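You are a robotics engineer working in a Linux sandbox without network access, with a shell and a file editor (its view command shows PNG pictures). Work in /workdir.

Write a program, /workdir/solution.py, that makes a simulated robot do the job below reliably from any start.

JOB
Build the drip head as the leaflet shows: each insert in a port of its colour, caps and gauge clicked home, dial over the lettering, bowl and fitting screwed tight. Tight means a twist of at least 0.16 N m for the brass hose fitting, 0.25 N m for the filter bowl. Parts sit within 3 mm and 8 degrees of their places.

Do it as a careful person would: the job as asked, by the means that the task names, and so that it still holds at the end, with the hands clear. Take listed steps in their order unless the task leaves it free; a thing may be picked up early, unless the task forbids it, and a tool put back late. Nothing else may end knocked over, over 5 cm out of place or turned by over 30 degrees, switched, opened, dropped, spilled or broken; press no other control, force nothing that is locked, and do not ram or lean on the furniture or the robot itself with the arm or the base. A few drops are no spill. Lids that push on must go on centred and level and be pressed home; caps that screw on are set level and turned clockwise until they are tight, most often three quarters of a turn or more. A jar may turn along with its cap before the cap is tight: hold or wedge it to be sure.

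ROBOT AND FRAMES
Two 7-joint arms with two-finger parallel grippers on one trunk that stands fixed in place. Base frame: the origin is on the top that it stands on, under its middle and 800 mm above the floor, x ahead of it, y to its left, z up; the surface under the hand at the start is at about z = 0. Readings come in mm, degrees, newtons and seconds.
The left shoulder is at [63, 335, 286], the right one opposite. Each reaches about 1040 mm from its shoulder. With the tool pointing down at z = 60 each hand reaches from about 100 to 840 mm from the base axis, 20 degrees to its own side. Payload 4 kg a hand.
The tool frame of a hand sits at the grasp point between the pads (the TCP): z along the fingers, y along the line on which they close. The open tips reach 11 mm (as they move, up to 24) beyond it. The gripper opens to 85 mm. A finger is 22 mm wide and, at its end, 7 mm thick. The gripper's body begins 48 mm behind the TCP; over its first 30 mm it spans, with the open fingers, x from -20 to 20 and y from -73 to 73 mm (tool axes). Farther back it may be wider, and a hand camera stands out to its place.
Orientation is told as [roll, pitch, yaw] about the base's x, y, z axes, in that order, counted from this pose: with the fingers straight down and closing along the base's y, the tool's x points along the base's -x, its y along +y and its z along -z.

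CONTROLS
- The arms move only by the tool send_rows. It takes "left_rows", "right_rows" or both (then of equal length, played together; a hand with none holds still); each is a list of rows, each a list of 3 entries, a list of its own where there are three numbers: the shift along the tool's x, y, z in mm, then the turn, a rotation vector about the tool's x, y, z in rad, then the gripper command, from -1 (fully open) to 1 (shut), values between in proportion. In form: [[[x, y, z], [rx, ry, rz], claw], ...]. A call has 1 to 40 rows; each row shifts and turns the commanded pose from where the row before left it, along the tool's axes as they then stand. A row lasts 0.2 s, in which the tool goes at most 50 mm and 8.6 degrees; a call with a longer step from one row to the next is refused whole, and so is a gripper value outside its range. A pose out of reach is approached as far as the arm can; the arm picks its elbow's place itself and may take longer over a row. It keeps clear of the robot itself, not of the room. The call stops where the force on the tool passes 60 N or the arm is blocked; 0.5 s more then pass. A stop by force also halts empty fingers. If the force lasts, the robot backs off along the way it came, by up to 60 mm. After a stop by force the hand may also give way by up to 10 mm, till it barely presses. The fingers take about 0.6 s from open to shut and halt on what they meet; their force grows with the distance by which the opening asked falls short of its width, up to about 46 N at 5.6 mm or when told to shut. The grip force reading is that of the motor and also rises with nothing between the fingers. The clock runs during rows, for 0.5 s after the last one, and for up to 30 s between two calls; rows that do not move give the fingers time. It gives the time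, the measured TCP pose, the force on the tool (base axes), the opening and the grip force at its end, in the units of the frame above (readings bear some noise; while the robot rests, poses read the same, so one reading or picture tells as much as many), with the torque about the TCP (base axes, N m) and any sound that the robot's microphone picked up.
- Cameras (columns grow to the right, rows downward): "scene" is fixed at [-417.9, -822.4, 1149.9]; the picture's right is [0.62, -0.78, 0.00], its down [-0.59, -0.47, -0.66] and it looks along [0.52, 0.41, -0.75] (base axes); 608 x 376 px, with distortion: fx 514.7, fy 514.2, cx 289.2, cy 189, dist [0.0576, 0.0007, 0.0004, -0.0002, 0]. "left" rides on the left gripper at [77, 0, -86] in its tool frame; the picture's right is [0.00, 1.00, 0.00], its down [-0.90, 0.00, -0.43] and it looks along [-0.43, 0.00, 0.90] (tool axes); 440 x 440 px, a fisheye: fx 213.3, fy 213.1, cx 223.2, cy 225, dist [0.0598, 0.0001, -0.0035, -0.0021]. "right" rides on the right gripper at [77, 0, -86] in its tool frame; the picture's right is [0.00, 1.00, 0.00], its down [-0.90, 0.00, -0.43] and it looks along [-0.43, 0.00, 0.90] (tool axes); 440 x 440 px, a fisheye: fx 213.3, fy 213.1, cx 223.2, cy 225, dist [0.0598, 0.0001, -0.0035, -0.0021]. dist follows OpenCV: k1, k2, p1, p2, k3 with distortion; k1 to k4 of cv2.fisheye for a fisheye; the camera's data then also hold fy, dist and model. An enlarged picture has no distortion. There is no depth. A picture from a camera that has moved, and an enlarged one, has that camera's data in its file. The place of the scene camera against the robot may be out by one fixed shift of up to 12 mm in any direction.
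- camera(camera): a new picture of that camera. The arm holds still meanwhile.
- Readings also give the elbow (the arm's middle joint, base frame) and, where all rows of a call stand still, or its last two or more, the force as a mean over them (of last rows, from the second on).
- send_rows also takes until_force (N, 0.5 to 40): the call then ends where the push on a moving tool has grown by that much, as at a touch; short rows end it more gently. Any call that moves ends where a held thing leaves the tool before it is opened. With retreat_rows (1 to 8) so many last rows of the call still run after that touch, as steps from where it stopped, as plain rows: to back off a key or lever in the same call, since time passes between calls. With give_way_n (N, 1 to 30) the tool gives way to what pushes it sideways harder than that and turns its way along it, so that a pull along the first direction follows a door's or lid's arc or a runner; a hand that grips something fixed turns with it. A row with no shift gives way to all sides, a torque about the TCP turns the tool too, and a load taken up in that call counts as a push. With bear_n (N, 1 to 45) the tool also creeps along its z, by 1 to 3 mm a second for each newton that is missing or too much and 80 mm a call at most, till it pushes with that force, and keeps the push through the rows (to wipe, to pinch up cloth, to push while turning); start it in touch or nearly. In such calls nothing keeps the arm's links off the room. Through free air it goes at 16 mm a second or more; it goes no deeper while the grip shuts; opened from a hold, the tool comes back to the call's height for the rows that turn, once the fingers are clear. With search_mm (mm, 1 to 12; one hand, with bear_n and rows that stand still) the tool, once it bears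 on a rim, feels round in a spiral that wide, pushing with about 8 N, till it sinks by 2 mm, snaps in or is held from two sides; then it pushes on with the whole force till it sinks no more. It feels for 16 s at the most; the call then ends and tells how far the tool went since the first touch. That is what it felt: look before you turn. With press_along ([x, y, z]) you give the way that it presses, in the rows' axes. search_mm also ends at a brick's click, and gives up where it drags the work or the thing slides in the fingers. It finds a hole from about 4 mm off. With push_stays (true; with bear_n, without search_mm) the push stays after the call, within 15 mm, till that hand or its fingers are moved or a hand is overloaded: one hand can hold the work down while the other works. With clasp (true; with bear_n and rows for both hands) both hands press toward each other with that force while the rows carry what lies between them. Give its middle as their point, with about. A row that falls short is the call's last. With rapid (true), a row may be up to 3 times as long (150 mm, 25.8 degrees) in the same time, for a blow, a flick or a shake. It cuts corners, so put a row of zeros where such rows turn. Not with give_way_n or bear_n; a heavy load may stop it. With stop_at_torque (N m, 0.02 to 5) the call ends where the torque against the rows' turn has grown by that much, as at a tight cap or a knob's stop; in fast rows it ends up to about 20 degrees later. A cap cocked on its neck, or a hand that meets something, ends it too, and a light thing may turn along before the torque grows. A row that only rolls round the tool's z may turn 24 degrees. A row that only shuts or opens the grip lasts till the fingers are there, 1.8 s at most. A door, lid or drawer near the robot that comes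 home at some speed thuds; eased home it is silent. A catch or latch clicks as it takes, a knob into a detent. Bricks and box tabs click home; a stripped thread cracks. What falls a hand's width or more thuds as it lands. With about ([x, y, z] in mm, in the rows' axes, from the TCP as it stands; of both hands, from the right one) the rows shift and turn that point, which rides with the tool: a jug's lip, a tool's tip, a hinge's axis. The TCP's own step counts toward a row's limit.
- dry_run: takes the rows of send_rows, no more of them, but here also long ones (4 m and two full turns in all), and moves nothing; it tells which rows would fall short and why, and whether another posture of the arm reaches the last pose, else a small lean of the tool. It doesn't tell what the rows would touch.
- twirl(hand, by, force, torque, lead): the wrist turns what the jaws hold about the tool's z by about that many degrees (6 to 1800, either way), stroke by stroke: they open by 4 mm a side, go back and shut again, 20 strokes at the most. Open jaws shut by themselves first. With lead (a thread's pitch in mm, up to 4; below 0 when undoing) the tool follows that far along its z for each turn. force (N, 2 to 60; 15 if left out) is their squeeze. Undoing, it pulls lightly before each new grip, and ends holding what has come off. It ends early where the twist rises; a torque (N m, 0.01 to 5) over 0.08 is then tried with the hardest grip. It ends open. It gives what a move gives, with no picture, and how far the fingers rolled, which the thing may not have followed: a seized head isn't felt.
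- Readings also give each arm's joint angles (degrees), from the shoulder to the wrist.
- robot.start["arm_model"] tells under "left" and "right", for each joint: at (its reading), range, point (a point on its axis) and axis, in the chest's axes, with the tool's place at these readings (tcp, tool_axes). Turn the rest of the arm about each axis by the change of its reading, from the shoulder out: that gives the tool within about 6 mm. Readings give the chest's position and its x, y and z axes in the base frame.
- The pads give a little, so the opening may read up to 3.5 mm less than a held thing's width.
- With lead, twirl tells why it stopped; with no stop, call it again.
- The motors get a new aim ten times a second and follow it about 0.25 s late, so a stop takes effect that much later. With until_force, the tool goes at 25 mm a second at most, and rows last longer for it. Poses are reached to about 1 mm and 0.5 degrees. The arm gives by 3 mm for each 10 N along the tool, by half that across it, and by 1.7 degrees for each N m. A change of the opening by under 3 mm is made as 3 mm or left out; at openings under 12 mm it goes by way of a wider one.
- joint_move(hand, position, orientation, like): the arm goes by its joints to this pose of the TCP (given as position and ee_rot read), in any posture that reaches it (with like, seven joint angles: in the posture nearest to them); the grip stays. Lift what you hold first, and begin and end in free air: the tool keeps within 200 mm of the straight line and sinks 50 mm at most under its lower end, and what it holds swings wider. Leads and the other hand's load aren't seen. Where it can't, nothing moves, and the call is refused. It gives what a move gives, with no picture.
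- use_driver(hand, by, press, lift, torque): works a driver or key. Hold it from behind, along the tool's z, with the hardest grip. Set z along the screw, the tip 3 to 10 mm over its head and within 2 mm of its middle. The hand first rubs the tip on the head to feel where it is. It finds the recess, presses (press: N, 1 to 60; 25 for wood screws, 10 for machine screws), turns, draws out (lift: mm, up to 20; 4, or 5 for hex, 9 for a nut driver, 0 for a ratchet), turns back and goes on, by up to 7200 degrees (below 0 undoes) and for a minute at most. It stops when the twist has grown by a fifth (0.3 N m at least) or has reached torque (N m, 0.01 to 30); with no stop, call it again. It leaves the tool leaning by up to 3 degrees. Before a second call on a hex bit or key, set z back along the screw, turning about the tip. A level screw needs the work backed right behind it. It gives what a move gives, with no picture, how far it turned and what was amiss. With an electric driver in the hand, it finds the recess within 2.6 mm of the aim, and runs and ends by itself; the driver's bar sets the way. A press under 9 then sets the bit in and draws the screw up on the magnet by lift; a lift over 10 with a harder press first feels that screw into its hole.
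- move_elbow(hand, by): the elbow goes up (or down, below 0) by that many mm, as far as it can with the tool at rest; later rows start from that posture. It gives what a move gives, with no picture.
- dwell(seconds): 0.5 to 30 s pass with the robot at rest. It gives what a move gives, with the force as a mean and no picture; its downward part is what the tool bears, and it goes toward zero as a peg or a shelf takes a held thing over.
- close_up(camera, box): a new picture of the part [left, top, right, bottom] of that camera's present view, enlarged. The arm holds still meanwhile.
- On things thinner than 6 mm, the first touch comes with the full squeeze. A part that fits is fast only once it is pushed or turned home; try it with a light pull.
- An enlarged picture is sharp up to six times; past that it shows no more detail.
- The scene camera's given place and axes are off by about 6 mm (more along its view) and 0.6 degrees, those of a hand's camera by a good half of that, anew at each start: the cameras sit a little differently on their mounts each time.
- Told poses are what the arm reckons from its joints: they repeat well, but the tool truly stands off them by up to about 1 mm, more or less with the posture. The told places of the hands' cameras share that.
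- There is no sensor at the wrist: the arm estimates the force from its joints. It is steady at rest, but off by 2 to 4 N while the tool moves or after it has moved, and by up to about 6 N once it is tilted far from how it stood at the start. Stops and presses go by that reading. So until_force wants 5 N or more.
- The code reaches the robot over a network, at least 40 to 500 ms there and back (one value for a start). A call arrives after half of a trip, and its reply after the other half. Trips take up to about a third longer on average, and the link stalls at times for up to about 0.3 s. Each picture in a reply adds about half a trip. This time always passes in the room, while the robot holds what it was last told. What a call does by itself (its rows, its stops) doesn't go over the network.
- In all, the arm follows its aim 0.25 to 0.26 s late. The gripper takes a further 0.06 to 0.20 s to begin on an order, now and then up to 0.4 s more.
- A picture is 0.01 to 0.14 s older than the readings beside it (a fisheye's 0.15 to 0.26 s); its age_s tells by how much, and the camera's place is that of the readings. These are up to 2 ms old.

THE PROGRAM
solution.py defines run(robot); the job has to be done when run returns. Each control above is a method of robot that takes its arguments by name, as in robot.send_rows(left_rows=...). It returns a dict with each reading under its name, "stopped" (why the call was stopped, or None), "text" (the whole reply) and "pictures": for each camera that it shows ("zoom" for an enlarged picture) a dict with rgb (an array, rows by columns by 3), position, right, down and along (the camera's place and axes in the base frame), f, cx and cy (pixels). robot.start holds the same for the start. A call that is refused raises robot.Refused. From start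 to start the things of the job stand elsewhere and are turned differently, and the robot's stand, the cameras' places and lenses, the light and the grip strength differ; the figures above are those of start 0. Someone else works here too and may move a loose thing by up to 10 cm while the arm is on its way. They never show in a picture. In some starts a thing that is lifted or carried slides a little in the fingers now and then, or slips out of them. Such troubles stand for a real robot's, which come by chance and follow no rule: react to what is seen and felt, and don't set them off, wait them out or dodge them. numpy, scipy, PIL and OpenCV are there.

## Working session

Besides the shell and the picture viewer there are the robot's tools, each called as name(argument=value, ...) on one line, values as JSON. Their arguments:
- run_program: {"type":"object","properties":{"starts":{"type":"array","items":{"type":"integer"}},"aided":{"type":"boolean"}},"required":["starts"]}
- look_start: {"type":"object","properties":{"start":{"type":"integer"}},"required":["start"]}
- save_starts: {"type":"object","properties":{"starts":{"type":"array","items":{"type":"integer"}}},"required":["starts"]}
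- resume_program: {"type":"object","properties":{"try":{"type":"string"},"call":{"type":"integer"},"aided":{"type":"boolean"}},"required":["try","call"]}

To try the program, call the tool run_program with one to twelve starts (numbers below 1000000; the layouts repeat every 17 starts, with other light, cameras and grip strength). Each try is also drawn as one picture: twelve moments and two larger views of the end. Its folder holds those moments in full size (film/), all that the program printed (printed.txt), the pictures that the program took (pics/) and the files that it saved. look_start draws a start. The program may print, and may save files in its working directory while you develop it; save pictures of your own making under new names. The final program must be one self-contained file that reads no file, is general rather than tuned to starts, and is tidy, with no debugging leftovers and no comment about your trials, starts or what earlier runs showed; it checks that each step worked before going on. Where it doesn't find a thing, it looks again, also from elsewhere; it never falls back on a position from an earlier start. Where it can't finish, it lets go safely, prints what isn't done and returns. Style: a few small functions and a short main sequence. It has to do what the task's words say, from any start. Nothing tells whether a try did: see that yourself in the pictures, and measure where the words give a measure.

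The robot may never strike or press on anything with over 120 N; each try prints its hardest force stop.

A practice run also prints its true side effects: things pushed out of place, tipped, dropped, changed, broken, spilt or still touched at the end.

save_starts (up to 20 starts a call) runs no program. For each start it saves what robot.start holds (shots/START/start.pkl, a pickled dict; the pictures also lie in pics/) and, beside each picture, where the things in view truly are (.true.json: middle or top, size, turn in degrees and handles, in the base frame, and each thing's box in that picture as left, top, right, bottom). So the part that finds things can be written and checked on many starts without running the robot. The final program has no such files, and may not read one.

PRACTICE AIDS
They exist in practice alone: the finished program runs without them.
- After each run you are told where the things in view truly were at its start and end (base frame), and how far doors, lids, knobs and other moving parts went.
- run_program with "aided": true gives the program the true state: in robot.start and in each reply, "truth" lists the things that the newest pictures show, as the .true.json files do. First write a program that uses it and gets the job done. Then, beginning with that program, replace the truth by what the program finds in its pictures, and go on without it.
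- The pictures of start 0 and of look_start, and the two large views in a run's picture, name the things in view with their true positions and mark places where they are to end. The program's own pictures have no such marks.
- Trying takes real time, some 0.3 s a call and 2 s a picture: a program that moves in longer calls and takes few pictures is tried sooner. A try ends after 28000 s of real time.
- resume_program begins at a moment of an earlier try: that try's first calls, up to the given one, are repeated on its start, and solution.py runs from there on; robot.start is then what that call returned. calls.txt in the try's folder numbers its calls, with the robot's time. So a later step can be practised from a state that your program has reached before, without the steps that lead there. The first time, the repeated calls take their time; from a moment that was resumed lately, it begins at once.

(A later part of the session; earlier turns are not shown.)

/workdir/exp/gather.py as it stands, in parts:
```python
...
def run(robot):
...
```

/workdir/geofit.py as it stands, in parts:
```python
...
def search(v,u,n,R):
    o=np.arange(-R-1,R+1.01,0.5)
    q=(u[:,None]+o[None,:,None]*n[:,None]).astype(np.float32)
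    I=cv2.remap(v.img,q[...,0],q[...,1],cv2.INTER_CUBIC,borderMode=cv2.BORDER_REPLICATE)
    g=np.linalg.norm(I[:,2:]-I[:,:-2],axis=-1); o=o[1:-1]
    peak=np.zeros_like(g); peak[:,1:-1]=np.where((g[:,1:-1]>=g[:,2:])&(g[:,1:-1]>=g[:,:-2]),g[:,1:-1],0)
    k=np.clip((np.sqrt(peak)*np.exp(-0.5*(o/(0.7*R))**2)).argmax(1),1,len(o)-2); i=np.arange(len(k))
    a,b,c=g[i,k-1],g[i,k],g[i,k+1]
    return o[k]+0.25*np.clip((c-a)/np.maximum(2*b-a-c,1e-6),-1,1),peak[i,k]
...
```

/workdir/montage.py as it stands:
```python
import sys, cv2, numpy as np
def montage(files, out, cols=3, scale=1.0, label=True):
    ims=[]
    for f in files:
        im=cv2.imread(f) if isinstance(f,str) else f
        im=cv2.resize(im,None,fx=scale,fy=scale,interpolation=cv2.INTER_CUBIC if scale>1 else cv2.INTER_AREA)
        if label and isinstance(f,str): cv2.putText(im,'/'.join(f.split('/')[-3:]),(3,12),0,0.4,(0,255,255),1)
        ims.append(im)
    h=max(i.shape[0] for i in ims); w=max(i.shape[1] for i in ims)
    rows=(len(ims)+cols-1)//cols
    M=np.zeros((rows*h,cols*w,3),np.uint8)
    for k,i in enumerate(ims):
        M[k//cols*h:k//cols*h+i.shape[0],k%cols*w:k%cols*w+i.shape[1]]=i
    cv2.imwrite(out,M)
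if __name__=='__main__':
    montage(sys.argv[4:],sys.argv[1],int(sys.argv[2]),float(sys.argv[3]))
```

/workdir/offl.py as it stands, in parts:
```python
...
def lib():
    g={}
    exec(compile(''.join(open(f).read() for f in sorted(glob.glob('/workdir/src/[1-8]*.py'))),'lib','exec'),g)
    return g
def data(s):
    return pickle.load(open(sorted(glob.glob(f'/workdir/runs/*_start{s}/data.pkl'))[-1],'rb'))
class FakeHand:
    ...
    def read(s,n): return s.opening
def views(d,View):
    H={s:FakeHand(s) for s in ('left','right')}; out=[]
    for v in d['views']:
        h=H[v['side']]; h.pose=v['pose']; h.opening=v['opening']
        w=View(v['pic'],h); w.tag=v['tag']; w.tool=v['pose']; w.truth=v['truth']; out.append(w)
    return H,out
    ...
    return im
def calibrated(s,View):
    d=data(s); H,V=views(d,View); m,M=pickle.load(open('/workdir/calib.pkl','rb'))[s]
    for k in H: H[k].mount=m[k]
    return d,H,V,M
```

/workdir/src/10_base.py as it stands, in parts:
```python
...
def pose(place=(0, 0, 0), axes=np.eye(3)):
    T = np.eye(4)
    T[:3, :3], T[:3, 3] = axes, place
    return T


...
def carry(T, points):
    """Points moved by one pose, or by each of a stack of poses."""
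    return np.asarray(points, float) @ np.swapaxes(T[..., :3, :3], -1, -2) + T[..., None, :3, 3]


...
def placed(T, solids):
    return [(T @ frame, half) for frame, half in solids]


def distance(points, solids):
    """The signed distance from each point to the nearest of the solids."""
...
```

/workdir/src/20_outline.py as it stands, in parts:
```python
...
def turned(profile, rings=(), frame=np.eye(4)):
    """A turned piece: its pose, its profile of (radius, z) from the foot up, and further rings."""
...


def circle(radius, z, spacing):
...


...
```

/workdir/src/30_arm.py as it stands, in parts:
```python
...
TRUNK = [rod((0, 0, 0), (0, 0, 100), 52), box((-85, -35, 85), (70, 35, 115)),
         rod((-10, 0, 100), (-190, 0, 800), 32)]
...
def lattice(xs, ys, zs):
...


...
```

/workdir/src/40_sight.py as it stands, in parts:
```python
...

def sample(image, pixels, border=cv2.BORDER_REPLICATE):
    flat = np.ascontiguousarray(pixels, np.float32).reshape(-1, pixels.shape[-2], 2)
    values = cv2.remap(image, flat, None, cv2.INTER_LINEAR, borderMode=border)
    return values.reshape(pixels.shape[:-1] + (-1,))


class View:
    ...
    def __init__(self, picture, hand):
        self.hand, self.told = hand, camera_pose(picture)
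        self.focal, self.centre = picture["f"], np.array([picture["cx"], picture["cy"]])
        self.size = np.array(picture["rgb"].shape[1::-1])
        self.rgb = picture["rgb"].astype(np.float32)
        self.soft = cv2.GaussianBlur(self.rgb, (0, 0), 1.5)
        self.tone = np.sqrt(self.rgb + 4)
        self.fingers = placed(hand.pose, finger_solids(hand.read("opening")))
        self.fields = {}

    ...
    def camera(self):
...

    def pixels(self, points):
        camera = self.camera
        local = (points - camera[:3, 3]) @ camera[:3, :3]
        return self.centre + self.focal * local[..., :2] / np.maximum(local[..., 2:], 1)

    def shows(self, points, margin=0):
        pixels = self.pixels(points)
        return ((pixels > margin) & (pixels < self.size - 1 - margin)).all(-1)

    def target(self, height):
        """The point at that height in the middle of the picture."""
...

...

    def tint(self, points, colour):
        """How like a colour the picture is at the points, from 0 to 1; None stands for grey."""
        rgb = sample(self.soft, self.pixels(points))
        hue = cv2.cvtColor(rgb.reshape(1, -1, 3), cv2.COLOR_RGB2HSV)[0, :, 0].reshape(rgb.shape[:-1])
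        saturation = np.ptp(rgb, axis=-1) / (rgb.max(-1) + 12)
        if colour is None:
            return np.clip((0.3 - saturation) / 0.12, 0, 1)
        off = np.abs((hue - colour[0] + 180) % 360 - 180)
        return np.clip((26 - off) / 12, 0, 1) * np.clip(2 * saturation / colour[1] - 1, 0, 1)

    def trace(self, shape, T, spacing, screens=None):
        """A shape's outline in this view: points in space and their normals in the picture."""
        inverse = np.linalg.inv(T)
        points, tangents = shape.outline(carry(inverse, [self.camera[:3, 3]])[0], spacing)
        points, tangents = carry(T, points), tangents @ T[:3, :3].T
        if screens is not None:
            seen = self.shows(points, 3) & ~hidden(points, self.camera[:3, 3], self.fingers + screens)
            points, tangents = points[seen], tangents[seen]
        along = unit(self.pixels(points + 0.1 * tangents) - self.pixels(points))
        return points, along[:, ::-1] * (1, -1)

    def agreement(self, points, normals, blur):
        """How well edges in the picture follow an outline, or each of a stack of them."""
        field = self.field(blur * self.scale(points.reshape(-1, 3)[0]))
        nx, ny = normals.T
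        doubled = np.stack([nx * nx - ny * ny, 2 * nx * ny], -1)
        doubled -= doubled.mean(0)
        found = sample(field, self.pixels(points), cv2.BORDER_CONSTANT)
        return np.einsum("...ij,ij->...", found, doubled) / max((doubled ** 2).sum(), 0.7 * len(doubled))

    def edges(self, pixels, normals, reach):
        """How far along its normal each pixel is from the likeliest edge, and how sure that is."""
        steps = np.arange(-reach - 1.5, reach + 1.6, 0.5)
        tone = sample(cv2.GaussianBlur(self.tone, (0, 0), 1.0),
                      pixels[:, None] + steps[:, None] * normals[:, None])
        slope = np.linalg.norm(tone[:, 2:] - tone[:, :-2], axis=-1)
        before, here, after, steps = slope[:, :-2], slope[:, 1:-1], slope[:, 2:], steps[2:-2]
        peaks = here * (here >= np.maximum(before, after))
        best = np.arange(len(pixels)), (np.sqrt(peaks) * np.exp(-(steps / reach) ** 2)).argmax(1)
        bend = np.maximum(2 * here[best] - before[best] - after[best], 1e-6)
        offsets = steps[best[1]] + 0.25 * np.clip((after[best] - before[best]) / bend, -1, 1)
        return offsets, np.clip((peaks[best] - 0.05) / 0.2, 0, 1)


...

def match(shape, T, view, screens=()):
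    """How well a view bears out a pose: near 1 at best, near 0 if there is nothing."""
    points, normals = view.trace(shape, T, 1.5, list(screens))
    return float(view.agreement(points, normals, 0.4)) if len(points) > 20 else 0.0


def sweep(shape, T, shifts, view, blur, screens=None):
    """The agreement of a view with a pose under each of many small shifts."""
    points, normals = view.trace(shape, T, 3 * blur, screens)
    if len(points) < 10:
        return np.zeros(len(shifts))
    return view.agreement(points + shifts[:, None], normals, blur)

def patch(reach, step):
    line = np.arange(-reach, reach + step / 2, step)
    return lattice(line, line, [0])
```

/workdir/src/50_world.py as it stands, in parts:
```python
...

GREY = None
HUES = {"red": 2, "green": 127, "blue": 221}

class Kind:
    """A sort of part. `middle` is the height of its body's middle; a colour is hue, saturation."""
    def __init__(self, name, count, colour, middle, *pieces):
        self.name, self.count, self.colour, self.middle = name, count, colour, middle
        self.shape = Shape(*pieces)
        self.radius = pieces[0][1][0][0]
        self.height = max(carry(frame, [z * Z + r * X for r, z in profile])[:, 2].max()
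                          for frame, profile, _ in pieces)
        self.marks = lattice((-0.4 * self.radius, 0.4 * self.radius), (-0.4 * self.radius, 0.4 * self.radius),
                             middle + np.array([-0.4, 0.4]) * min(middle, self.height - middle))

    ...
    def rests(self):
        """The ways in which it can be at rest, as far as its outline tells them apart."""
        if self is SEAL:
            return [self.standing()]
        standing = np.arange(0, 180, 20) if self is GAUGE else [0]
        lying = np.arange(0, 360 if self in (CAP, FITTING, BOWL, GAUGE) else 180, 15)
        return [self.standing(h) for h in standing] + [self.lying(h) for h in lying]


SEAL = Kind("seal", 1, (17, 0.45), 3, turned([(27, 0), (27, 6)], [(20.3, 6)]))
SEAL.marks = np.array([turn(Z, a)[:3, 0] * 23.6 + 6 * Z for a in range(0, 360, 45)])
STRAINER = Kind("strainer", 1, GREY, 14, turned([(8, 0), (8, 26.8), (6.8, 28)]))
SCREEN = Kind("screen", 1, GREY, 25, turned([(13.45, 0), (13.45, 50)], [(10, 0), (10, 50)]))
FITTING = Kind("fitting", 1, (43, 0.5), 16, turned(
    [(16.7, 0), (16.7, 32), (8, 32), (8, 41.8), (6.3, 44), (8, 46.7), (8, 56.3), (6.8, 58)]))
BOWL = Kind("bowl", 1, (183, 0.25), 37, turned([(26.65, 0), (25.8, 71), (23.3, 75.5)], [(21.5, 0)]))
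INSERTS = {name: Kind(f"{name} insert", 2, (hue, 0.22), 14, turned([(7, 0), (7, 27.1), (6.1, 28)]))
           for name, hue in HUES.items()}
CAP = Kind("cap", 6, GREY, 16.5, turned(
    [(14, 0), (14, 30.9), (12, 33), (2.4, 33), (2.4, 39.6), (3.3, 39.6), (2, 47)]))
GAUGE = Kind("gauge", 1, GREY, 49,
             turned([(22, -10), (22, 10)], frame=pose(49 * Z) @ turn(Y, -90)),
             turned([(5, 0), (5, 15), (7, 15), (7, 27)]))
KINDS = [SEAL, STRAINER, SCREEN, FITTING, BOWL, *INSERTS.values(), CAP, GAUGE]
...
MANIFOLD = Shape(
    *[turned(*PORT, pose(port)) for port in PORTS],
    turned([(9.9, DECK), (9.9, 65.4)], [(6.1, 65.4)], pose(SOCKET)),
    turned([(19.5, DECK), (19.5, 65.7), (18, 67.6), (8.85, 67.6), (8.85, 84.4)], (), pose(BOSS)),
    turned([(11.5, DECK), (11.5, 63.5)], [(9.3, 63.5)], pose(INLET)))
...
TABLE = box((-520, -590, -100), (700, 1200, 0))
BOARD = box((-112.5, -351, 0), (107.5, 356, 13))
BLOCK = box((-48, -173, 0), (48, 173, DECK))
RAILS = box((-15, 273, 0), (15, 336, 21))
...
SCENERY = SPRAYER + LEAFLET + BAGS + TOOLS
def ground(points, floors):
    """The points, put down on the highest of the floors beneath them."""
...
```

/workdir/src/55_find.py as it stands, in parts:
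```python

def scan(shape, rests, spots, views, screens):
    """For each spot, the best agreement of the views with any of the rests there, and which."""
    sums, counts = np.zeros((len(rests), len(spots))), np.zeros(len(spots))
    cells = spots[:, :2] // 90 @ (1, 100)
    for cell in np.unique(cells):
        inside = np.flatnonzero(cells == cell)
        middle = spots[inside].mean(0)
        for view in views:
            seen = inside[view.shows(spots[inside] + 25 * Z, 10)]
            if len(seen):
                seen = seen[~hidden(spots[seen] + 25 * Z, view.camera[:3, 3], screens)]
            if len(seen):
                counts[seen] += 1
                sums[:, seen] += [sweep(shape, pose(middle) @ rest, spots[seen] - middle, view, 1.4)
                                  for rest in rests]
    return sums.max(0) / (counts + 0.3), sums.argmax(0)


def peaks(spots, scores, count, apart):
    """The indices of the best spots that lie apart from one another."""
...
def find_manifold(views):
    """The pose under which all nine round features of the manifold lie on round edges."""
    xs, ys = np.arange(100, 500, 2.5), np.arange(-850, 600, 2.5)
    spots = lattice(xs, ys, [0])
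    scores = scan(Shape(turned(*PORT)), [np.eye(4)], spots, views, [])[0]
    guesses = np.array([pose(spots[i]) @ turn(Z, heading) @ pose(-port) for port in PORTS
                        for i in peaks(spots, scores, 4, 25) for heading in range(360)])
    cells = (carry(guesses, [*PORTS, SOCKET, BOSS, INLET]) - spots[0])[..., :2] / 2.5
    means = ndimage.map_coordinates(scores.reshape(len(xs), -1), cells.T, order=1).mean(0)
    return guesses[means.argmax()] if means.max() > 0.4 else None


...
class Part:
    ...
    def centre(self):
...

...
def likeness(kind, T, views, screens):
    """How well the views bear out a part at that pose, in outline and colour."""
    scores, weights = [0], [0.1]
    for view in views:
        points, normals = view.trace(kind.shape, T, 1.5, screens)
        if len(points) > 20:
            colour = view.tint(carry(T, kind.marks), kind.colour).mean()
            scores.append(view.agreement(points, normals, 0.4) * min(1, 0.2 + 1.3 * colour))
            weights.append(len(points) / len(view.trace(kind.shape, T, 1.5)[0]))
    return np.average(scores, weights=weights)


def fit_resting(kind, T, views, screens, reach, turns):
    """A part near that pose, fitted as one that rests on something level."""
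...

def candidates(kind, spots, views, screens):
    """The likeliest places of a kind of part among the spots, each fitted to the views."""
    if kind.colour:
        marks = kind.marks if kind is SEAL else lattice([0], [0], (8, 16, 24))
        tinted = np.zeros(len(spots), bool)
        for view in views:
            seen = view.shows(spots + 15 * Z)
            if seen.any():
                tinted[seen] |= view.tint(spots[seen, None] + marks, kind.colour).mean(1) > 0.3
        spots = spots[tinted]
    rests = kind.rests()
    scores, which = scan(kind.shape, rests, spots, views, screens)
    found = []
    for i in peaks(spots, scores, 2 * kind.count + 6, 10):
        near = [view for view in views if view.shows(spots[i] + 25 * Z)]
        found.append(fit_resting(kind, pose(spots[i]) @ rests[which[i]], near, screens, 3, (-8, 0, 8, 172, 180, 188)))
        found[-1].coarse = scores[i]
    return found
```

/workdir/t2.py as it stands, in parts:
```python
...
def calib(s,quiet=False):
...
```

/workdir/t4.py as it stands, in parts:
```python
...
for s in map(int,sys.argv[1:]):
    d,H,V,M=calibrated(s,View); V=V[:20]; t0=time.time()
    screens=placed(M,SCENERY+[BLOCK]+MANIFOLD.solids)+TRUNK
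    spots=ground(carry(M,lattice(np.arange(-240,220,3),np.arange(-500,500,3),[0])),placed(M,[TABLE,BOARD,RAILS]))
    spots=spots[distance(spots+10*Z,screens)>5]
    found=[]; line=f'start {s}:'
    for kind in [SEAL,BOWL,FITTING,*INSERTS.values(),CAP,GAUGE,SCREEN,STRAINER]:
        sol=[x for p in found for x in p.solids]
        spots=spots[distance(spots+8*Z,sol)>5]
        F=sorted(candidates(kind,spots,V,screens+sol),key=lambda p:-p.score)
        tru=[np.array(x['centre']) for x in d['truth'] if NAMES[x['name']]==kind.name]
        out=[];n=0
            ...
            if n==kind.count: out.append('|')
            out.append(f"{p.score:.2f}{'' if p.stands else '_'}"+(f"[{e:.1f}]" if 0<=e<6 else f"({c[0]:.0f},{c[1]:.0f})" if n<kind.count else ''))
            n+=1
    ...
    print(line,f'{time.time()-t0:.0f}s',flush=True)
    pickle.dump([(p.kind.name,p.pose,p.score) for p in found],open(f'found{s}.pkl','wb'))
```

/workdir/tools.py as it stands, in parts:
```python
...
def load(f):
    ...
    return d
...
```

run_program(starts=[10,9], aided=true)

```text
start 10: the program ran to its end; ended at 210 s after 114 calls; force stops 0; side effects: none; picture: runs/026_start10/film.png
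truly, at the start (base frame, mm): red flow insert middle [374.0, -765.0, 14.0], turned 177.0 degrees; green flow insert middle [278.0, -593.0, 27.0], turned -124.0 degrees; blue flow insert middle [153.0, -665.0, 7.0], turned 83.0 degrees; blue flow insert middle [240.0, -638.0, 27.0], turned 163.0 degrees; red flow insert middle [190.0, -767.0, 14.0], turned -167.0 degrees; green flow insert middle [174.0, -730.0, 14.0], turned 126.0 degrees; inlet strainer middle [209.0, -96.0, 27.0], turned -109.0 degrees; orange seal middle [298.0, -55.0, 24.0], turned -90.0 degrees; filter screen middle [314.0, -138.0, 38.0], turned 157.0 degrees; barbed cap middle [218.0, -326.0, 27.0], turned -85.0 degrees; barbed cap middle [205.0, -443.0, 37.0], turned -90.0 degrees; barbed cap middle [137.0, -619.0, 14.0], turned 159.0 degrees; barbed cap middle [103.0, -669.0, 14.0], turned -177.0 degrees; barbed cap middle [268.0, -700.0, 27.0], turned -155.0 degrees; barbed cap middle [329.0, -584.0, 27.0], turned 56.0 degrees; brass hose fitting middle [135.0, -13.0, 17.0], turned -38.0 degrees
truly, at the end (base frame, mm): red flow insert middle [374.0, -765.0, 14.0], turned 177.0 degrees; green flow insert middle [278.0, -593.0, 27.0], turned -124.0 degrees; blue flow insert middle [153.0, -665.0, 7.0], turned 83.0 degrees; blue flow insert middle [240.0, -638.0, 27.0], turned 163.0 degrees; red flow insert middle [190.0, -767.0, 14.0], turned -167.0 degrees; green flow insert middle [174.0, -730.0, 14.0], turned 126.0 degrees; inlet strainer middle [209.0, -96.0, 27.0], turned -109.0 degrees; orange seal middle [298.0, -55.0, 24.0], turned -90.0 degrees; filter screen middle [314.0, -138.0, 38.0], turned 157.0 degrees; barbed cap middle [218.0, -326.0, 27.0], turned -85.0 degrees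; barbed cap middle [205.0, -443.0, 37.0], turned -90.0 degrees; barbed cap middle [137.0, -619.0, 14.0], turned 159.0 degrees; barbed cap middle [103.0, -669.0, 14.0], turned -177.0 degrees; barbed cap middle [268.0, -700.0, 27.0], turned -155.0 degrees; barbed cap middle [329.0, -584.0, 27.0], turned 56.0 degrees; brass hose fitting middle [135.0, -13.0, 17.0], turned -38.0 degrees
right [-1.9 -1.4  0.6] [ 0.22 -0.13 -0.23] [ 297.8 -359.5] 0.1 [0.11 0.08 0.11 0.1  0.09 0.11]
left [-0.9 -0.5  0.5] [ 0.07 -0.07 -0.18] [ 299.4 -359.9] 0.52 [0.18 0.15 0.22 0.05 0.1  0.17]

start 9: the program ran to its end; ended at 205 s after 115 calls; force stops 0; side effects: none; picture: runs/026_start9/film.png
truly, at the start (base frame, mm): red flow insert middle [177.0, -331.0, 14.0], turned 179.0 degrees; green flow insert middle [209.0, -111.0, 27.0], turned 97.0 degrees; blue flow insert middle [372.0, -146.0, 27.0], turned 158.0 degrees; blue flow insert middle [287.0, -227.0, 27.0], turned 122.0 degrees; red flow insert middle [259.0, -327.0, 7.0], turned 96.0 degrees; green flow insert middle [227.0, -42.0, 27.0], turned 107.0 degrees; inlet strainer middle [240.0, 383.0, 27.0], turned 175.0 degrees; orange seal middle [298.0, 345.0, 24.0], turned -90.0 degrees; filter screen middle [280.0, 283.0, 38.0], turned 11.0 degrees; barbed cap middle [288.0, -169.0, 27.0], turned 39.0 degrees; barbed cap middle [203.0, 128.0, 27.0], turned -43.0 degrees; barbed cap middle [106.0, 215.0, 14.0], turned 149.0 degrees; barbed cap middle [148.0, -289.0, 14.0], turned -109.0 degrees; barbed cap middle [476.0, -364.0, 14.0], turned -23.0 degrees; barbed cap middle [173.0, -236.0, 15.0], turned -116.0 degrees; brass hose fitting middle [238.0, 443.0, 17.0], turned 35.0 degrees
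truly, at the end (base frame, mm): red flow insert middle [177.0, -331.0, 14.0], turned 179.0 degrees; green flow insert middle [209.0, -111.0, 27.0], turned 97.0 degrees; blue flow insert middle [372.0, -146.0, 27.0], turned 158.0 degrees; blue flow insert middle [287.0, -227.0, 27.0], turned 122.0 degrees; red flow insert middle [259.0, -327.0, 7.0], turned 96.0 degrees; green flow insert middle [227.0, -42.0, 27.0], turned 107.0 degrees; inlet strainer middle [240.0, 383.0, 27.0], turned 175.0 degrees; orange seal middle [298.0, 345.0, 24.0], turned -90.0 degrees; filter screen middle [280.0, 283.0, 38.0], turned 11.0 degrees; barbed cap middle [288.0, -169.0, 27.0], turned 39.0 degrees; barbed cap middle [203.0, 128.0, 27.0], turned -43.0 degrees; barbed cap middle [106.0, 215.0, 14.0], turned 149.0 degrees; barbed cap middle [148.0, -289.0, 14.0], turned -109.0 degrees; barbed cap middle [476.0, -364.0, 14.0], turned -23.0 degrees; barbed cap middle [173.0, -236.0, 15.0], turned -116.0 degrees; brass hose fitting middle [238.0, 443.0, 17.0], turned 35.0 degrees
right [ 3.1 -0.5  5. ] [ 0.23 -0.14 -0.03] [297.9  40.2] -0.33 [0.04 0.05 0.08 0.04 0.05 0.05]
left [-3.9  0.1 -0.5] [-0.04 -0.07 -0.03] [297.5  40.7] 0.1 [0.03 0.17 0.09 0.1  0.09 0.1 ]
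```

```bash
cd /workdir && python3 - <<'E'
from offl import *
ims=[]
for s in (10,9):
    d=data(s); ims+=[v['pic']['rgb'][:,:,::-1].copy() for v in d['views'] if v['tag']=='near']
montage(ims,'v/a.png',4,0.8); print(len(ims))
E
```

```text
8
```

View /workdir/v/a.png

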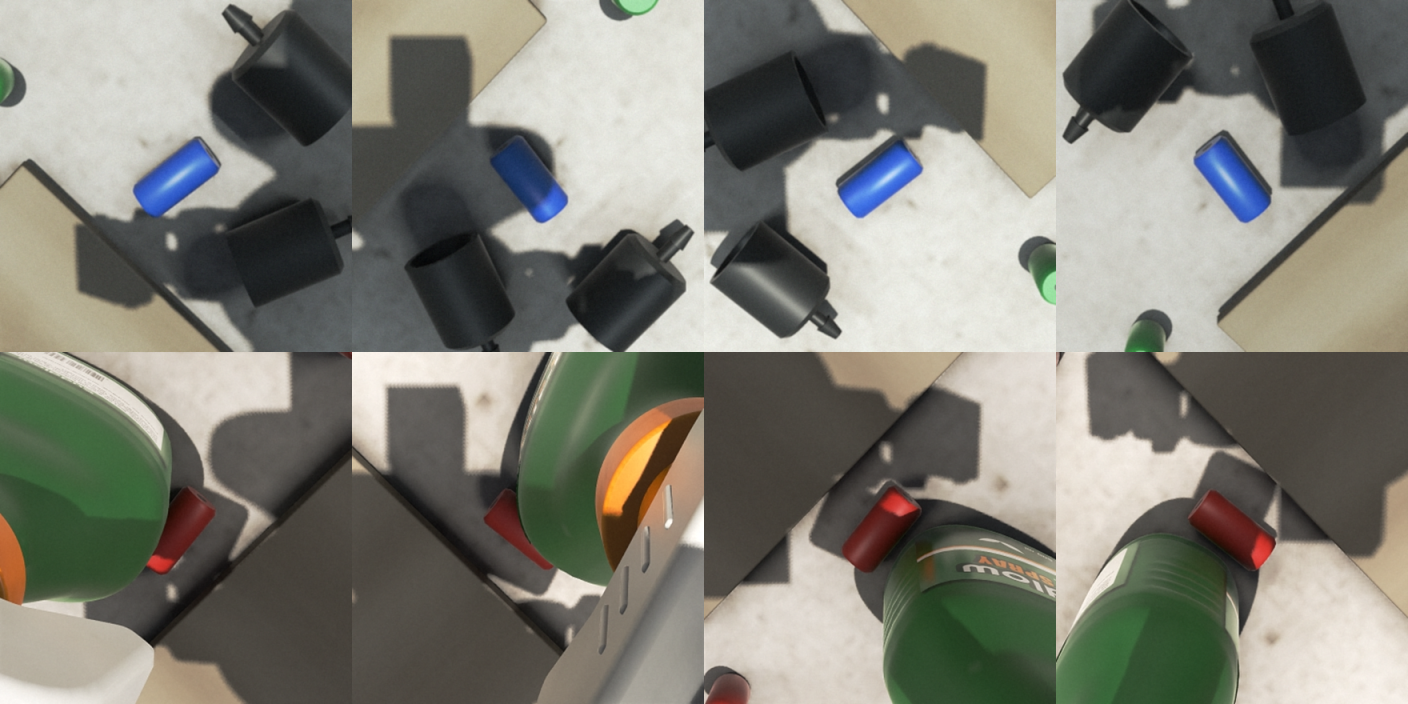

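```bash
cd /workdir && python3 - <<'E'
from offl import *
ims=[]
for s in (10,9):
    d=data(s); ims+=[(255*(v['pic']['rgb'][150:300,145:295,::-1]/255.)**0.6).astype(np.uint8) for v in d['views'] if v['tag']=='near']
montage(ims[:4]+ims[6:],'v/a.png',3,3); print(len(ims))
E
```

```text
8
```

View /workdir/v/a.png

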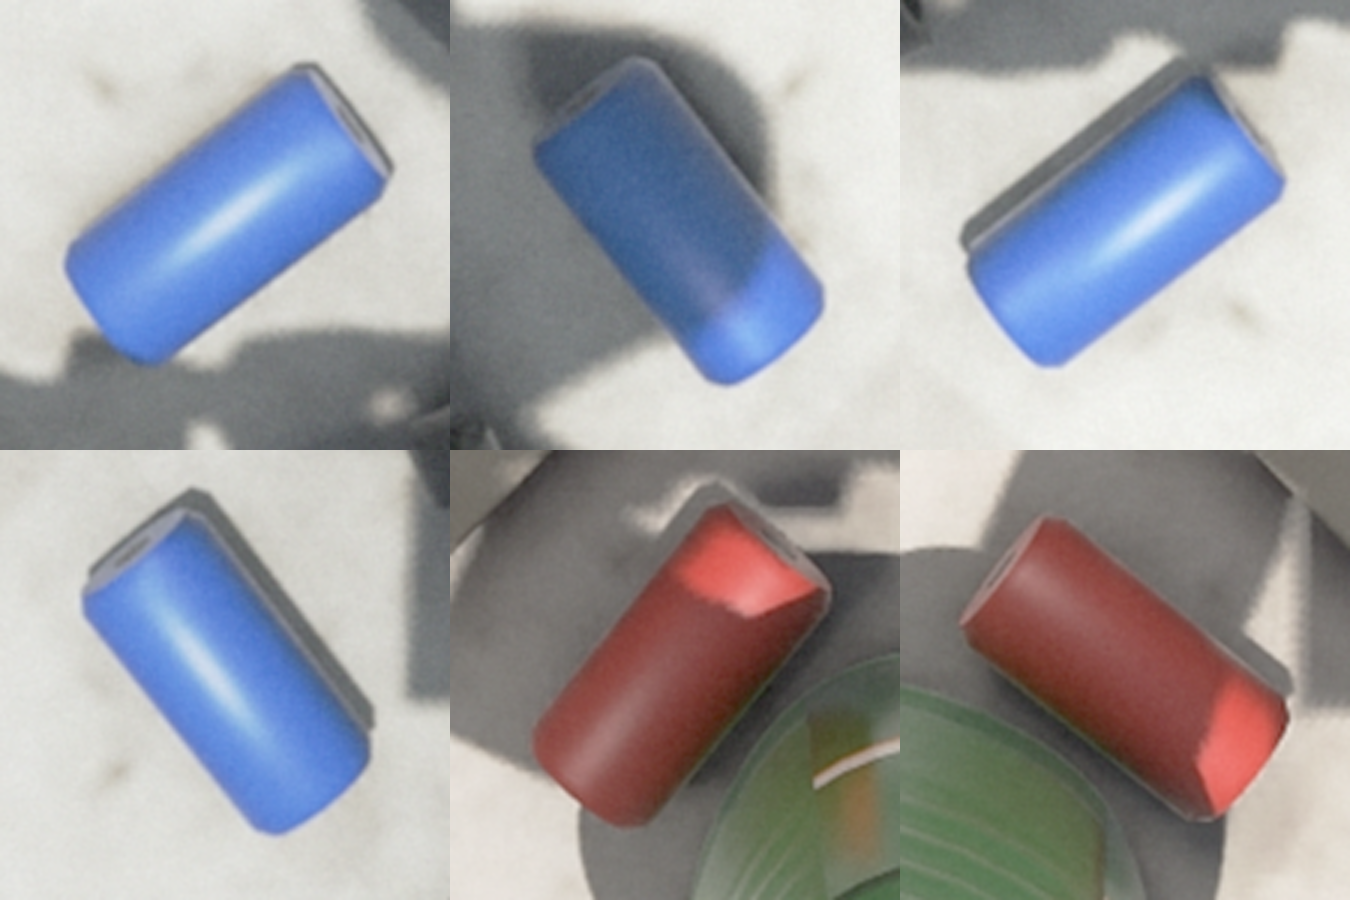

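```bash
cd /workdir
python3 - <<'E'
s=open('/workdir/src/50_world.py').read()
s=s.replace("turned([(8, 0), (8, 26.8), (6.8, 28)])","turned([(6.8, 0), (8, 1.2), (8, 26.8), (6.8, 28)])")
s=s.replace('''(hue, 0.22), 14, turned([(7, 0), (7, 27.1), (6.1, 28)]))
''','''(hue, 0.22), 14,
                      turned([(6.1, 0), (7, 0.9), (7, 27.1), (6.1, 28)]))
''')
s=s.replace("self.radius = pieces[0][1][0][0]","self.radius = max(r for r, _ in pieces[0][1])")
s=s.replace('''        if self is SEAL:
            return [self.standing()]
        standing = np.arange(0, 180, 20) if self is GAUGE else [0]
        lying = np.arange(0, 360 if self in (CAP, FITTING, BOWL, GAUGE) else 180, 15)
        return [self.standing(h) for h in standing] + [self.lying(h) for h in lying]
''','''        standing = np.arange(0, 180, 10) if self is GAUGE else [0]
        lying = np.arange(0, 360 if self in (CAP, FITTING, BOWL, GAUGE) else 180, 12)
        groups = [[self.standing(h) for h in standing], [self.lying(h) for h in lying]]
        return groups[:1] if self is SEAL else groups
''')
open('/workdir/src/50_world.py','w').write(s)
s=open('/workdir/src/40_sight.py').read()
s=s.replace('''    def trace(self, shape''','''    def clutter(self, points, radius):
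        """How much there is of edges in all directions round the points."""
        scale = self.scale(self.target(20))
        field = self.field(scale)
        field = field * np.linalg.norm(field, axis=-1, keepdims=True) ** 4
        mean = cv2.GaussianBlur(np.dstack([field, np.linalg.norm(field, axis=-1)]), (0, 0), 0.7 * radius * scale)
        mean = sample(mean, self.pixels(points))
        return mean[..., 2] - np.linalg.norm(mean[..., :2], axis=-1)

    def trace(self, shape''')
open('/workdir/src/40_sight.py','w').write(s)
s=open('/workdir/src/55_find.py').read()
a=s.index('def candidates')
s=s[:a]+'''def promising(kind, spots, views):
    """The spots that show the kind's colour, or for a grey kind the most cluttered ones."""
    marks = kind.marks if kind is SEAL else lattice([0], [0], (8, 16, 24))
    sums, counts = np.zeros(len(spots)), np.full(len(spots), 0.1)
    for view in views:
        seen = view.shows(spots + 15 * Z)
        if seen.any():
            points = spots[seen, None] + marks
            value = view.tint(points, kind.colour)
            sums[seen] += (value if kind.colour else value * view.clutter(points, kind.radius)).mean(1)
            counts[seen] += 1
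    means = sums / counts
    return spots[means > 0.2] if kind.colour else spots[np.argsort(-means)[:9000]]


def candidates(kind, spots, views, screens):
    """The likeliest places of a kind of part among the spots, each fitted to the views."""
    spots, found = promising(kind, spots, views), []
    for rests in kind.rests():
        scores, which = scan(kind.shape, rests, spots, views, screens)
        for i in peaks(spots, scores, kind.count + 4, 12):
            near = [view for view in views if view.shows(spots[i] + 25 * Z)]
            found.append(fit_resting(kind, pose(spots[i]) @ rests[which[i]], near, screens, 2, (-5, 5, 175, 185)))
            found[-1].coarse = scores[i]
    return found
'''
s=s.replace("spots[seen] - middle, view, 1.4)","spots[seen] - middle, view, 1.1)")
s=s.replace("cells = spots[:, :2] // 90 @ (1, 100)","cells = spots[:, :2] // 110 @ (1, 100)")
open('/workdir/src/55_find.py','w').write(s)
s=open('/workdir/offl.py').read()
s=s[:s.index('def calibrated')]+'''def calibrated(s,View):
    d=data(s); H,V=views(d,View)
    if 'mounts' in d: m,M=d['mounts'],d['M']
    else: m,M=pickle.load(open('/workdir/calib.pkl','rb'))[s]
    for k in H: H[k].mount=m[k]
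    return d,H,[v for v in V if v.tag=='survey'],M
'''
open('/workdir/offl.py','w').write(s)
E
sed -i 's/; V=V\[:20\]; t0/; t0/; s/np.arange(-240,220,3),np.arange(-500,500,3)/np.arange(-240,220,2),np.arange(-500,500,2)/; s/{p.score:.2f}{/{p.score:.2f}\/{p.coarse:.2f}{/' t4.py
export OMP_NUM_THREADS=1; (python3 t4.py 9 8 > o0.txt &  python3 t4.py 10 5 > o1.txt; wait; cat o0.txt o1.txt)
```

```text
start 9:
  seal 0.89/0.72[0.1] bow 0.48/0.50_(287,428) fit 0.61/0.36_[0.5] | 0.17/0.19_ red 0.66/0.52_[1.3] 0.66/0.64[1.4] | 0.18/0.29_ gre 0.61/0.47[0.5] 0.61/0.49[0.9] | 0.04/0.16 blu 0.70/0.52[1.7] 0.67/0.58[1.5]
  cap 0.67/0.33_[0.8] 0.62/0.50_[1.9] 0.51/0.45_[0.4] 0.38/0.38(279,278) 0.30/0.23_(157,-275) 0.26/0.23_(331,421) | 0.21/0.22_
  gauge 0.54/0.46_(219,277) | 0.31/0.28 scr 0.42/0.39_(476,-365) | 0.40/0.34_ str 0.70/0.59[0.6] | 0.38/0.32_ 143s
start 8:
  seal 0.85/0.74[0.3] | 0.13/0.17 bow 0.62/0.47(374,49) fit 0.61/0.33_[1.0] | 0.26/0.32 red 0.73/0.56[0.4] 0.67/0.52[0.2] | 0.05/0.07 gre 0.58/0.49[1.0] 0.51/0.57[1.2] | 0.10/0.16_ blu 0.75/0.61[0.4] 0.55/0.55[0.5]
  cap 0.57/0.31_[1.4] 0.44/0.33_(327,73) 0.38/0.35_(275,73) 0.36/0.32(118,-21) 0.36/0.26_(246,75) 0.28/0.31(293,-531) | 0.23/0.26
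  gauge 0.55/0.23_(270,-41) | 0.36/0.28 scr 0.49/0.39_(372,-601) | 0.45/0.32_ str 0.42/0.35_(233,-621) | 0.40/0.40 83s
start 10:
  seal 0.91/0.71[0.3] bow 0.58/0.45_(112,-178) fit 0.55/0.42_[0.9] | 0.03/0.10 red 0.73/0.58[0.3] 0.65/0.46[0.8] | 0.02/0.04 gre 0.77/0.64[0.5] 0.56/0.52[0.9] | 0.13/0.16_ blu 0.84/0.72_[1.0] 0.68/0.60[0.6]
  cap 0.67/0.48_[0.8] 0.64/0.55[0.6] 0.57/0.41_[1.5] 0.47/0.44(313,-139) 0.45/0.40_[0.5] 0.27/0.26(333,118) | 0.27/0.30_
  gauge 0.60/0.48(363,-133) | 0.29/0.27 scr 0.35/0.30_(219,-328) | 0.22/0.24 str 0.65/0.57[0.4] | 0.39/0.35_ 129s
start 5:
  seal 0.77/0.70[0.9] | 0.11/0.17 bow 0.61/0.44(373,50) fit 0.50/0.45_[0.7] | 0.26/0.19 red 0.70/0.57[0.2] 0.68/0.53[0.3] | 0.14/0.10 gre 0.70/0.59[0.9] 0.56/0.49[0.6] | 0.15/0.19_ blu 0.66/0.60[0.7] 0.63/0.61[1.2] | 0.20/0.21
  cap 0.61/0.30_[0.5] 0.57/0.43_[0.5] 0.54/0.41[0.6] 0.34/0.25_(325,75) 0.33/0.29(317,114) 0.29/0.34(228,113) | 0.29/0.23
  gauge 0.63/0.43(269,-730) | 0.50/0.41_ scr 0.56/0.38_(367,-539) | 0.54/0.38[0.4] str 0.63/0.72[2.4] | 0.50/0.48_ 87s
```

```bash
cd /workdir && python3 - <<'E'
s=open('/workdir/src/40_sight.py').read()
a=s.index('    def clutter'); b=s.index('    def trace')
s=s[:a]+s[b:]
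a=s.index('    def pixels'); b=s.index('    def shows')
s=s[:a]+'''    def rays(self, vectors):
        lens = np.array([[self.focal, 0, self.centre[0]], [0, self.focal, self.centre[1]], Z])
        return vectors @ (self.camera[:3, :3] @ lens.T)

    def pixels(self, points):
        rays = self.rays(points - self.camera[:3, 3])
        return rays[..., :2] / np.maximum(rays[..., 2:], 1)

'''+s[b:]
a=s.index('    def tint'); b=s.index('    def trace')
s=s[:a]+'''    def tint(self, points, colour):
        """How like a colour the picture is at the points, from 0 to 1."""
        pixels = self.pixels(points)
        rgb = sample(self.soft, pixels)
        saturation = np.ptp(rgb, axis=-1) / (rgb.max(-1) + 12)
        if colour in (GREY, BLACK):
            dark = np.clip((0.9 - rgb.max(-1) / sample(self.light, pixels)[..., 0]) / 0.2, 0, 1)
            return np.clip((0.3 - saturation) / 0.12, 0, 1) * (dark if colour == BLACK else 1)
        hue = cv2.cvtColor(rgb.reshape(1, -1, 3), cv2.COLOR_RGB2HSV)[0, :, 0].reshape(saturation.shape)
        off = np.abs((hue - colour[0] + 180) % 360 - 180)
        return np.clip((26 - off) / 12, 0, 1) * np.clip(2 * saturation / colour[1] - 1, 0, 1)

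'''+s[b:]
s=s.replace('''        self.tone = np.sqrt''','''        self.light = ndimage.maximum_filter(self.soft.max(-1), int(45 * self.scale(self.target(20)))) + 1
        self.tone = np.sqrt''')
s=s.replace('''def sample(''','''GREY, BLACK = "grey", "black"


def sample(''')
a=s.index('    def agreement'); b=s.index('    def edges')
s=s[:a]+'''    def agreement(self, points, normals, blur, shifts=np.zeros((1, 3))):
        """How well edges in the picture follow an outline under each of the shifts."""
        if len(points) < 10:
            return np.zeros(len(shifts))
        nx, ny = normals.T
        doubled = np.stack([nx * nx - ny * ny, 2 * nx * ny], -1)
        doubled = np.float32(doubled - doubled.mean(0)).ravel()
        u, v, w = (np.float32(self.rays(points - self.camera[:3, 3])).T[:, None]
                   + np.float32(self.rays(shifts)).T[..., None])
        found = cv2.remap(self.field(blur * self.scale(points[0])), u / w, v / w, cv2.INTER_LINEAR)
        return found.reshape(len(shifts), -1) @ doubled / max(doubled @ doubled, 0.7 * len(points))

'''+s[b:]
s=s.replace("def sample(image, pixels, border=cv2.BORDER_REPLICATE):","def sample(image, pixels):").replace("borderMode=border","borderMode=cv2.BORDER_REPLICATE")
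a=s.index('def match'); b=s.index('def patch')
s=s[:a]+'''def match(shape, T, view, screens=()):
    """How well a view bears out a pose: near 1 at best, near 0 if there is nothing."""
    return view.agreement(*view.trace(shape, T, 1.5, list(screens)), 0.4)[0]


def sweep(shape, T, shifts, view, blur, screens=None):
    """The agreement of a view with a pose under each of many small shifts."""
    return view.agreement(*view.trace(shape, T, 2.5 * blur, screens), blur, shifts)


'''+s[b:]
open('/workdir/src/40_sight.py','w').write(s)
s=open('/workdir/src/50_world.py').read()
s=s.replace("GREY = None\n","").replace('CAP = Kind("cap", 6, GREY','CAP = Kind("cap", 6, BLACK')
s=s.replace("else 180, 12)","else 180, 15)")
open('/workdir/src/50_world.py','w').write(s)
s=open('/workdir/src/55_find.py').read()
a=s.index('def promising')
s=s[:a]+'''def tinted(kind, spots, views):
    """How far each spot shows the kind's colour, on average over the views."""
    marks = kind.marks if kind is SEAL else lattice([0], [0], (8, 16, 24))
    sums, counts = np.zeros(len(spots)), np.full(len(spots), 0.01)
    for view in views:
        seen = view.shows(spots + 15 * Z)
        if seen.any():
            sums[seen] += view.tint(spots[seen, None] + marks, kind.colour).mean(1)
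            counts[seen] += 1
    return sums / counts


def candidates(kind, rests, spots, views, screens):
    """The likeliest places of a kind of part among the spots, each fitted to the views."""
    tint = tinted(kind, spots, views) if kind.colour != GREY else np.ones(len(spots))
    spots, tint, found = spots[tint > 0.2], tint[tint > 0.2], []
    scores, which = scan(kind.shape, rests, spots, views, screens, kind.step / 2)
    for i in peaks(spots, scores * np.minimum(0.2 + tint, 1), 2 * kind.count + 3, kind.radius + 4):
        near = [view for view in views if view.shows(spots[i] + 25 * Z)]
        found.append(fit_resting(kind, pose(spots[i]) @ rests[which[i]], near, screens, 3, (-5, 5, 175, 185)))
        found[-1].coarse = scores[i]
    return found
'''
s=s.replace("def scan(shape, rests, spots, views, screens):","def scan(shape, rests, spots, views, screens, blur):").replace("spots[seen] - middle, view, 1.1)","spots[seen] - middle, view, blur)").replace("spots, views, [])[0]","spots, views, [], 1.4)[0]")
s=s.replace("view.agreement(points, normals, 0.4) * min","view.agreement(points, normals, 0.4, patch(0.5, 0.5)).max() * min")
open('/workdir/src/55_find.py','w').write(s)
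s=open('/workdir/src/50_world.py').read()
s=s.replace("        self.height = max(","        self.step = 1 + self.radius / 7\n        self.height = max(")
open('/workdir/src/50_world.py','w').write(s)
s=open('/workdir/t4.py').read()
a=s.index("    spots=ground("); b=s.index("    found=[]")
s=s[:a]+s[b:]
s=s.replace("""        spots=spots[distance(spots+8*Z,sol)>5]
        F=sorted(candidates(kind,spots,V,screens+sol),key=lambda p:-p.score)
""","""        spots=ground(carry(M,lattice(np.arange(-240,220,kind.step),np.arange(-500,500,kind.step),[0])),placed(M,[TABLE,BOARD,RAILS]))
        spots=spots[distance(spots+8*Z,screens+sol)>4]
        F=[]
        for k,rests in enumerate(kind.rests()):
            F+=candidates(kind,rests,carry(M,patch(4,2)+(64.5,226,13)) if kind is GAUGE and k==0 else spots,V,screens+sol)
        F.sort(key=lambda p:-p.score)
""")
open('/workdir/t4.py','w').write(s)
E
export OMP_NUM_THREADS=1; (python3 t4.py 9 8 > o0.txt &  python3 t4.py 10 5 > o1.txt; wait; cat o0.txt o1.txt)
```

```text
start 9:
  seal 0.89/0.63[0.1] | 0.08/0.05 bow 0.53/0.49_(287,427) fit 0.62/0.34_[0.5] | 0.18/0.16_ red 0.73/0.64[1.4] 0.71/0.52_[1.2] | 0.10/0.04 gre 0.63/0.49[0.9] 0.63/0.49[0.5] | 0.11/0.15_ blu 0.72/0.58[1.5] 0.70/0.51[1.7] | 0.03/0.01
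  cap 0.69/0.52_[0.8] 0.68/0.40_[0.8] 0.64/0.41_[2.2] 0.64/0.54_[1.9] 0.56/0.30_[1.1] 0.56/0.44_[0.5] | 0.40/0.32
  gauge 0.58/0.42_(220,277) | 0.23/0.26_ scr 0.81/0.51[0.2] | 0.39/0.35_ str 0.71/0.60[0.6] | 0.49/0.39_ 242s
start 8:
  seal 0.90/0.50[0.3] | 0.06/0.08 bow 0.62/0.54(374,49) fit 0.58/0.46_[1.1] | 0.19/0.26 red 0.74/0.55[0.4] 0.68/0.52[0.2] | 0.06/0.05 gre 0.60/0.57[1.2] 0.59/0.48[1.1] | 0.29/0.16_ blu 0.79/0.64[0.4] 0.58/0.55[0.5]
  cap 0.67/0.43_[1.0] 0.64/0.37_[1.1] 0.61/0.49_[0.2] 0.60/0.39_[0.7] 0.59/0.36_[1.4] 0.52/0.26_(391,74) | 0.50/0.28_
  gauge 0.55/0.45_(270,-41) | 0.34/0.29_ scr 0.60/0.31[1.0] | 0.53/0.37_ str 0.62/0.42_(271,-733) | 0.52/0.37[1.4] 172s
start 10:
  seal 0.92/0.48[0.3] | 0.06/0.04 bow 0.58/0.59_(112,-178) fit 0.42/0.32_[4.2] | 0.03/0.11_ red 0.75/0.55[0.3] 0.68/0.45[0.8] | 0.03/0.02 gre 0.77/0.63[0.5] 0.59/0.51[0.9] | 0.15/0.18_ blu 0.86/0.73_[1.0] 0.71/0.59[0.7] | 0.14/0.16
  cap 0.67/0.41_[0.8] 0.66/0.34_[1.0] 0.66/0.48[0.6] 0.58/0.40_[0.9] 0.58/0.49_[1.4] 0.48/0.39(313,-139) | 0.46/0.38_[0.5]
  gauge 0.64/0.50(363,-133) | 0.29/0.24_ scr 0.40/0.41_(62,13) | 0.35/0.26 str 0.68/0.59[0.4] | 0.51/0.45_ 240s
start 5:
  seal 0.86/0.62[0.9] | 0.07/0.12 bow 0.63/0.46(373,50) fit 0.50/0.29_[1.9] | 0.17/0.19_ red 0.71/0.57[0.2] 0.71/0.52[0.3] | 0.23/0.08 gre 0.70/0.58[0.9] 0.62/0.45[0.5] | 0.25/0.12_ blu 0.72/0.62[1.2] 0.69/0.58[0.7] | 0.20/0.19
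  cap 0.70/0.43_[0.9] 0.63/0.34_[0.3] 0.61/0.43_[0.5] 0.59/0.31_[0.5] 0.55/0.40[0.6] 0.53/0.28_[1.3] | 0.45/0.28_
  gauge 0.51/0.31_(279,106) | 0.22/0.30_ scr 0.40/0.34_(203,-33) | 0.34/0.40_ str 0.70/0.63[2.4] | 0.66/0.47_ 171s
```

```bash
cd /workdir && cat > t5.py <<'E'
from offl import *
globals().update(lib())
import cProfile,pstats
s=10
d,H,V,M=calibrated(s,View)
F=pickle.load(open(f'found{s}.pkl','rb'))
ims=[]
for name,T,sc in [f for f in F if f[0]=='cap'][:2]+[f for f in F if f[0] in('fitting','strainer')]:
    kind=[k for k in KINDS if k.name==name][0]; c=carry(T,[kind.middle*Z])[0]
    for v in [v for v in V if v.shows(c,30)][:2]:
      for blur in (0.4,1.0,1.5):
        p,n=v.trace(kind.shape,T,1.5,[]); u=v.pixels(p); f=v.field(blur*v.scale(c))
        a=(sample(f,u)*np.stack([n[:,0]**2-n[:,1]**2,2*n[:,0]*n[:,1]],-1)).sum(1)
        im=cv2.resize(v.rgb[:,:,::-1].astype(np.uint8),None,fx=3,fy=3,interpolation=cv2.INTER_CUBIC)
        for q,x in zip(u,a): cv2.circle(im,(int(q[0]*3+1),int(q[1]*3+1)),2,(0,int(127+127*x),int(127-127*x)),-1)
        w=(v.pixels(c)*3).astype(int); im=cv2.copyMakeBorder(im,120,120,120,120,0)[w[1]:w[1]+240,w[0]:w[0]+240].copy()
        cv2.putText(im,f'{blur} {a.mean():.2f} {v.agreement(p,n,blur)[0]:.2f}',(3,15),0,0.5,(0,0,255)); ims.append(im)
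montage(ims,'v/a.png',6,1)
kind=SCREEN; screens=placed(M,SCENERY+[BLOCK]+MANIFOLD.solids)+TRUNK
spots=ground(carry(M,lattice(np.arange(-240,220,kind.step),np.arange(-500,500,kind.step),[0])),placed(M,[TABLE,BOARD,RAILS]))
spots=spots[distance(spots+8*Z,screens)>4]
cProfile.run('candidates(kind,kind.rests()[1],spots,V,screens)','p.out'); pstats.Stats('p.out').sort_stats('cumtime').print_stats(14)
E
python3 t5.py | tail -20 | cut -c1-120
```

```text
   Ordered by: cumulative time
   List reduced from 171 to 14 due to restriction <14>

   ncalls  tottime  percall  cumtime  percall filename:lineno(function)
        1    0.000    0.000   16.138   16.138 {built-in method builtins.exec}
        1    0.000    0.000   16.138   16.138 <string>:1(<module>)
        1    0.001    0.001   16.138   16.138 lib:738(candidates)
        1    0.086    0.086   12.918   12.918 lib:601(scan)
     2415    0.118    0.000   11.666    0.005 lib:125(hidden)
     2415    3.006    0.001   11.485    0.005 lib:75(distance)
    42804    8.636    0.000    8.636    0.000 {method 'reduce' of 'numpy.ufunc' objects}
    11889    0.011    0.000    5.665    0.000 {method 'max' of 'numpy.ndarray' objects}
     2000    0.010    0.000    5.422    0.003 lib:503(sweep)
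     2100    0.045    0.000    4.553    0.002 lib:430(trace)
        5    0.000    0.000    3.211    0.642 lib:714(fit_resting)
     2015    1.171    0.001    2.726    0.001 lib:441(agreement)
```

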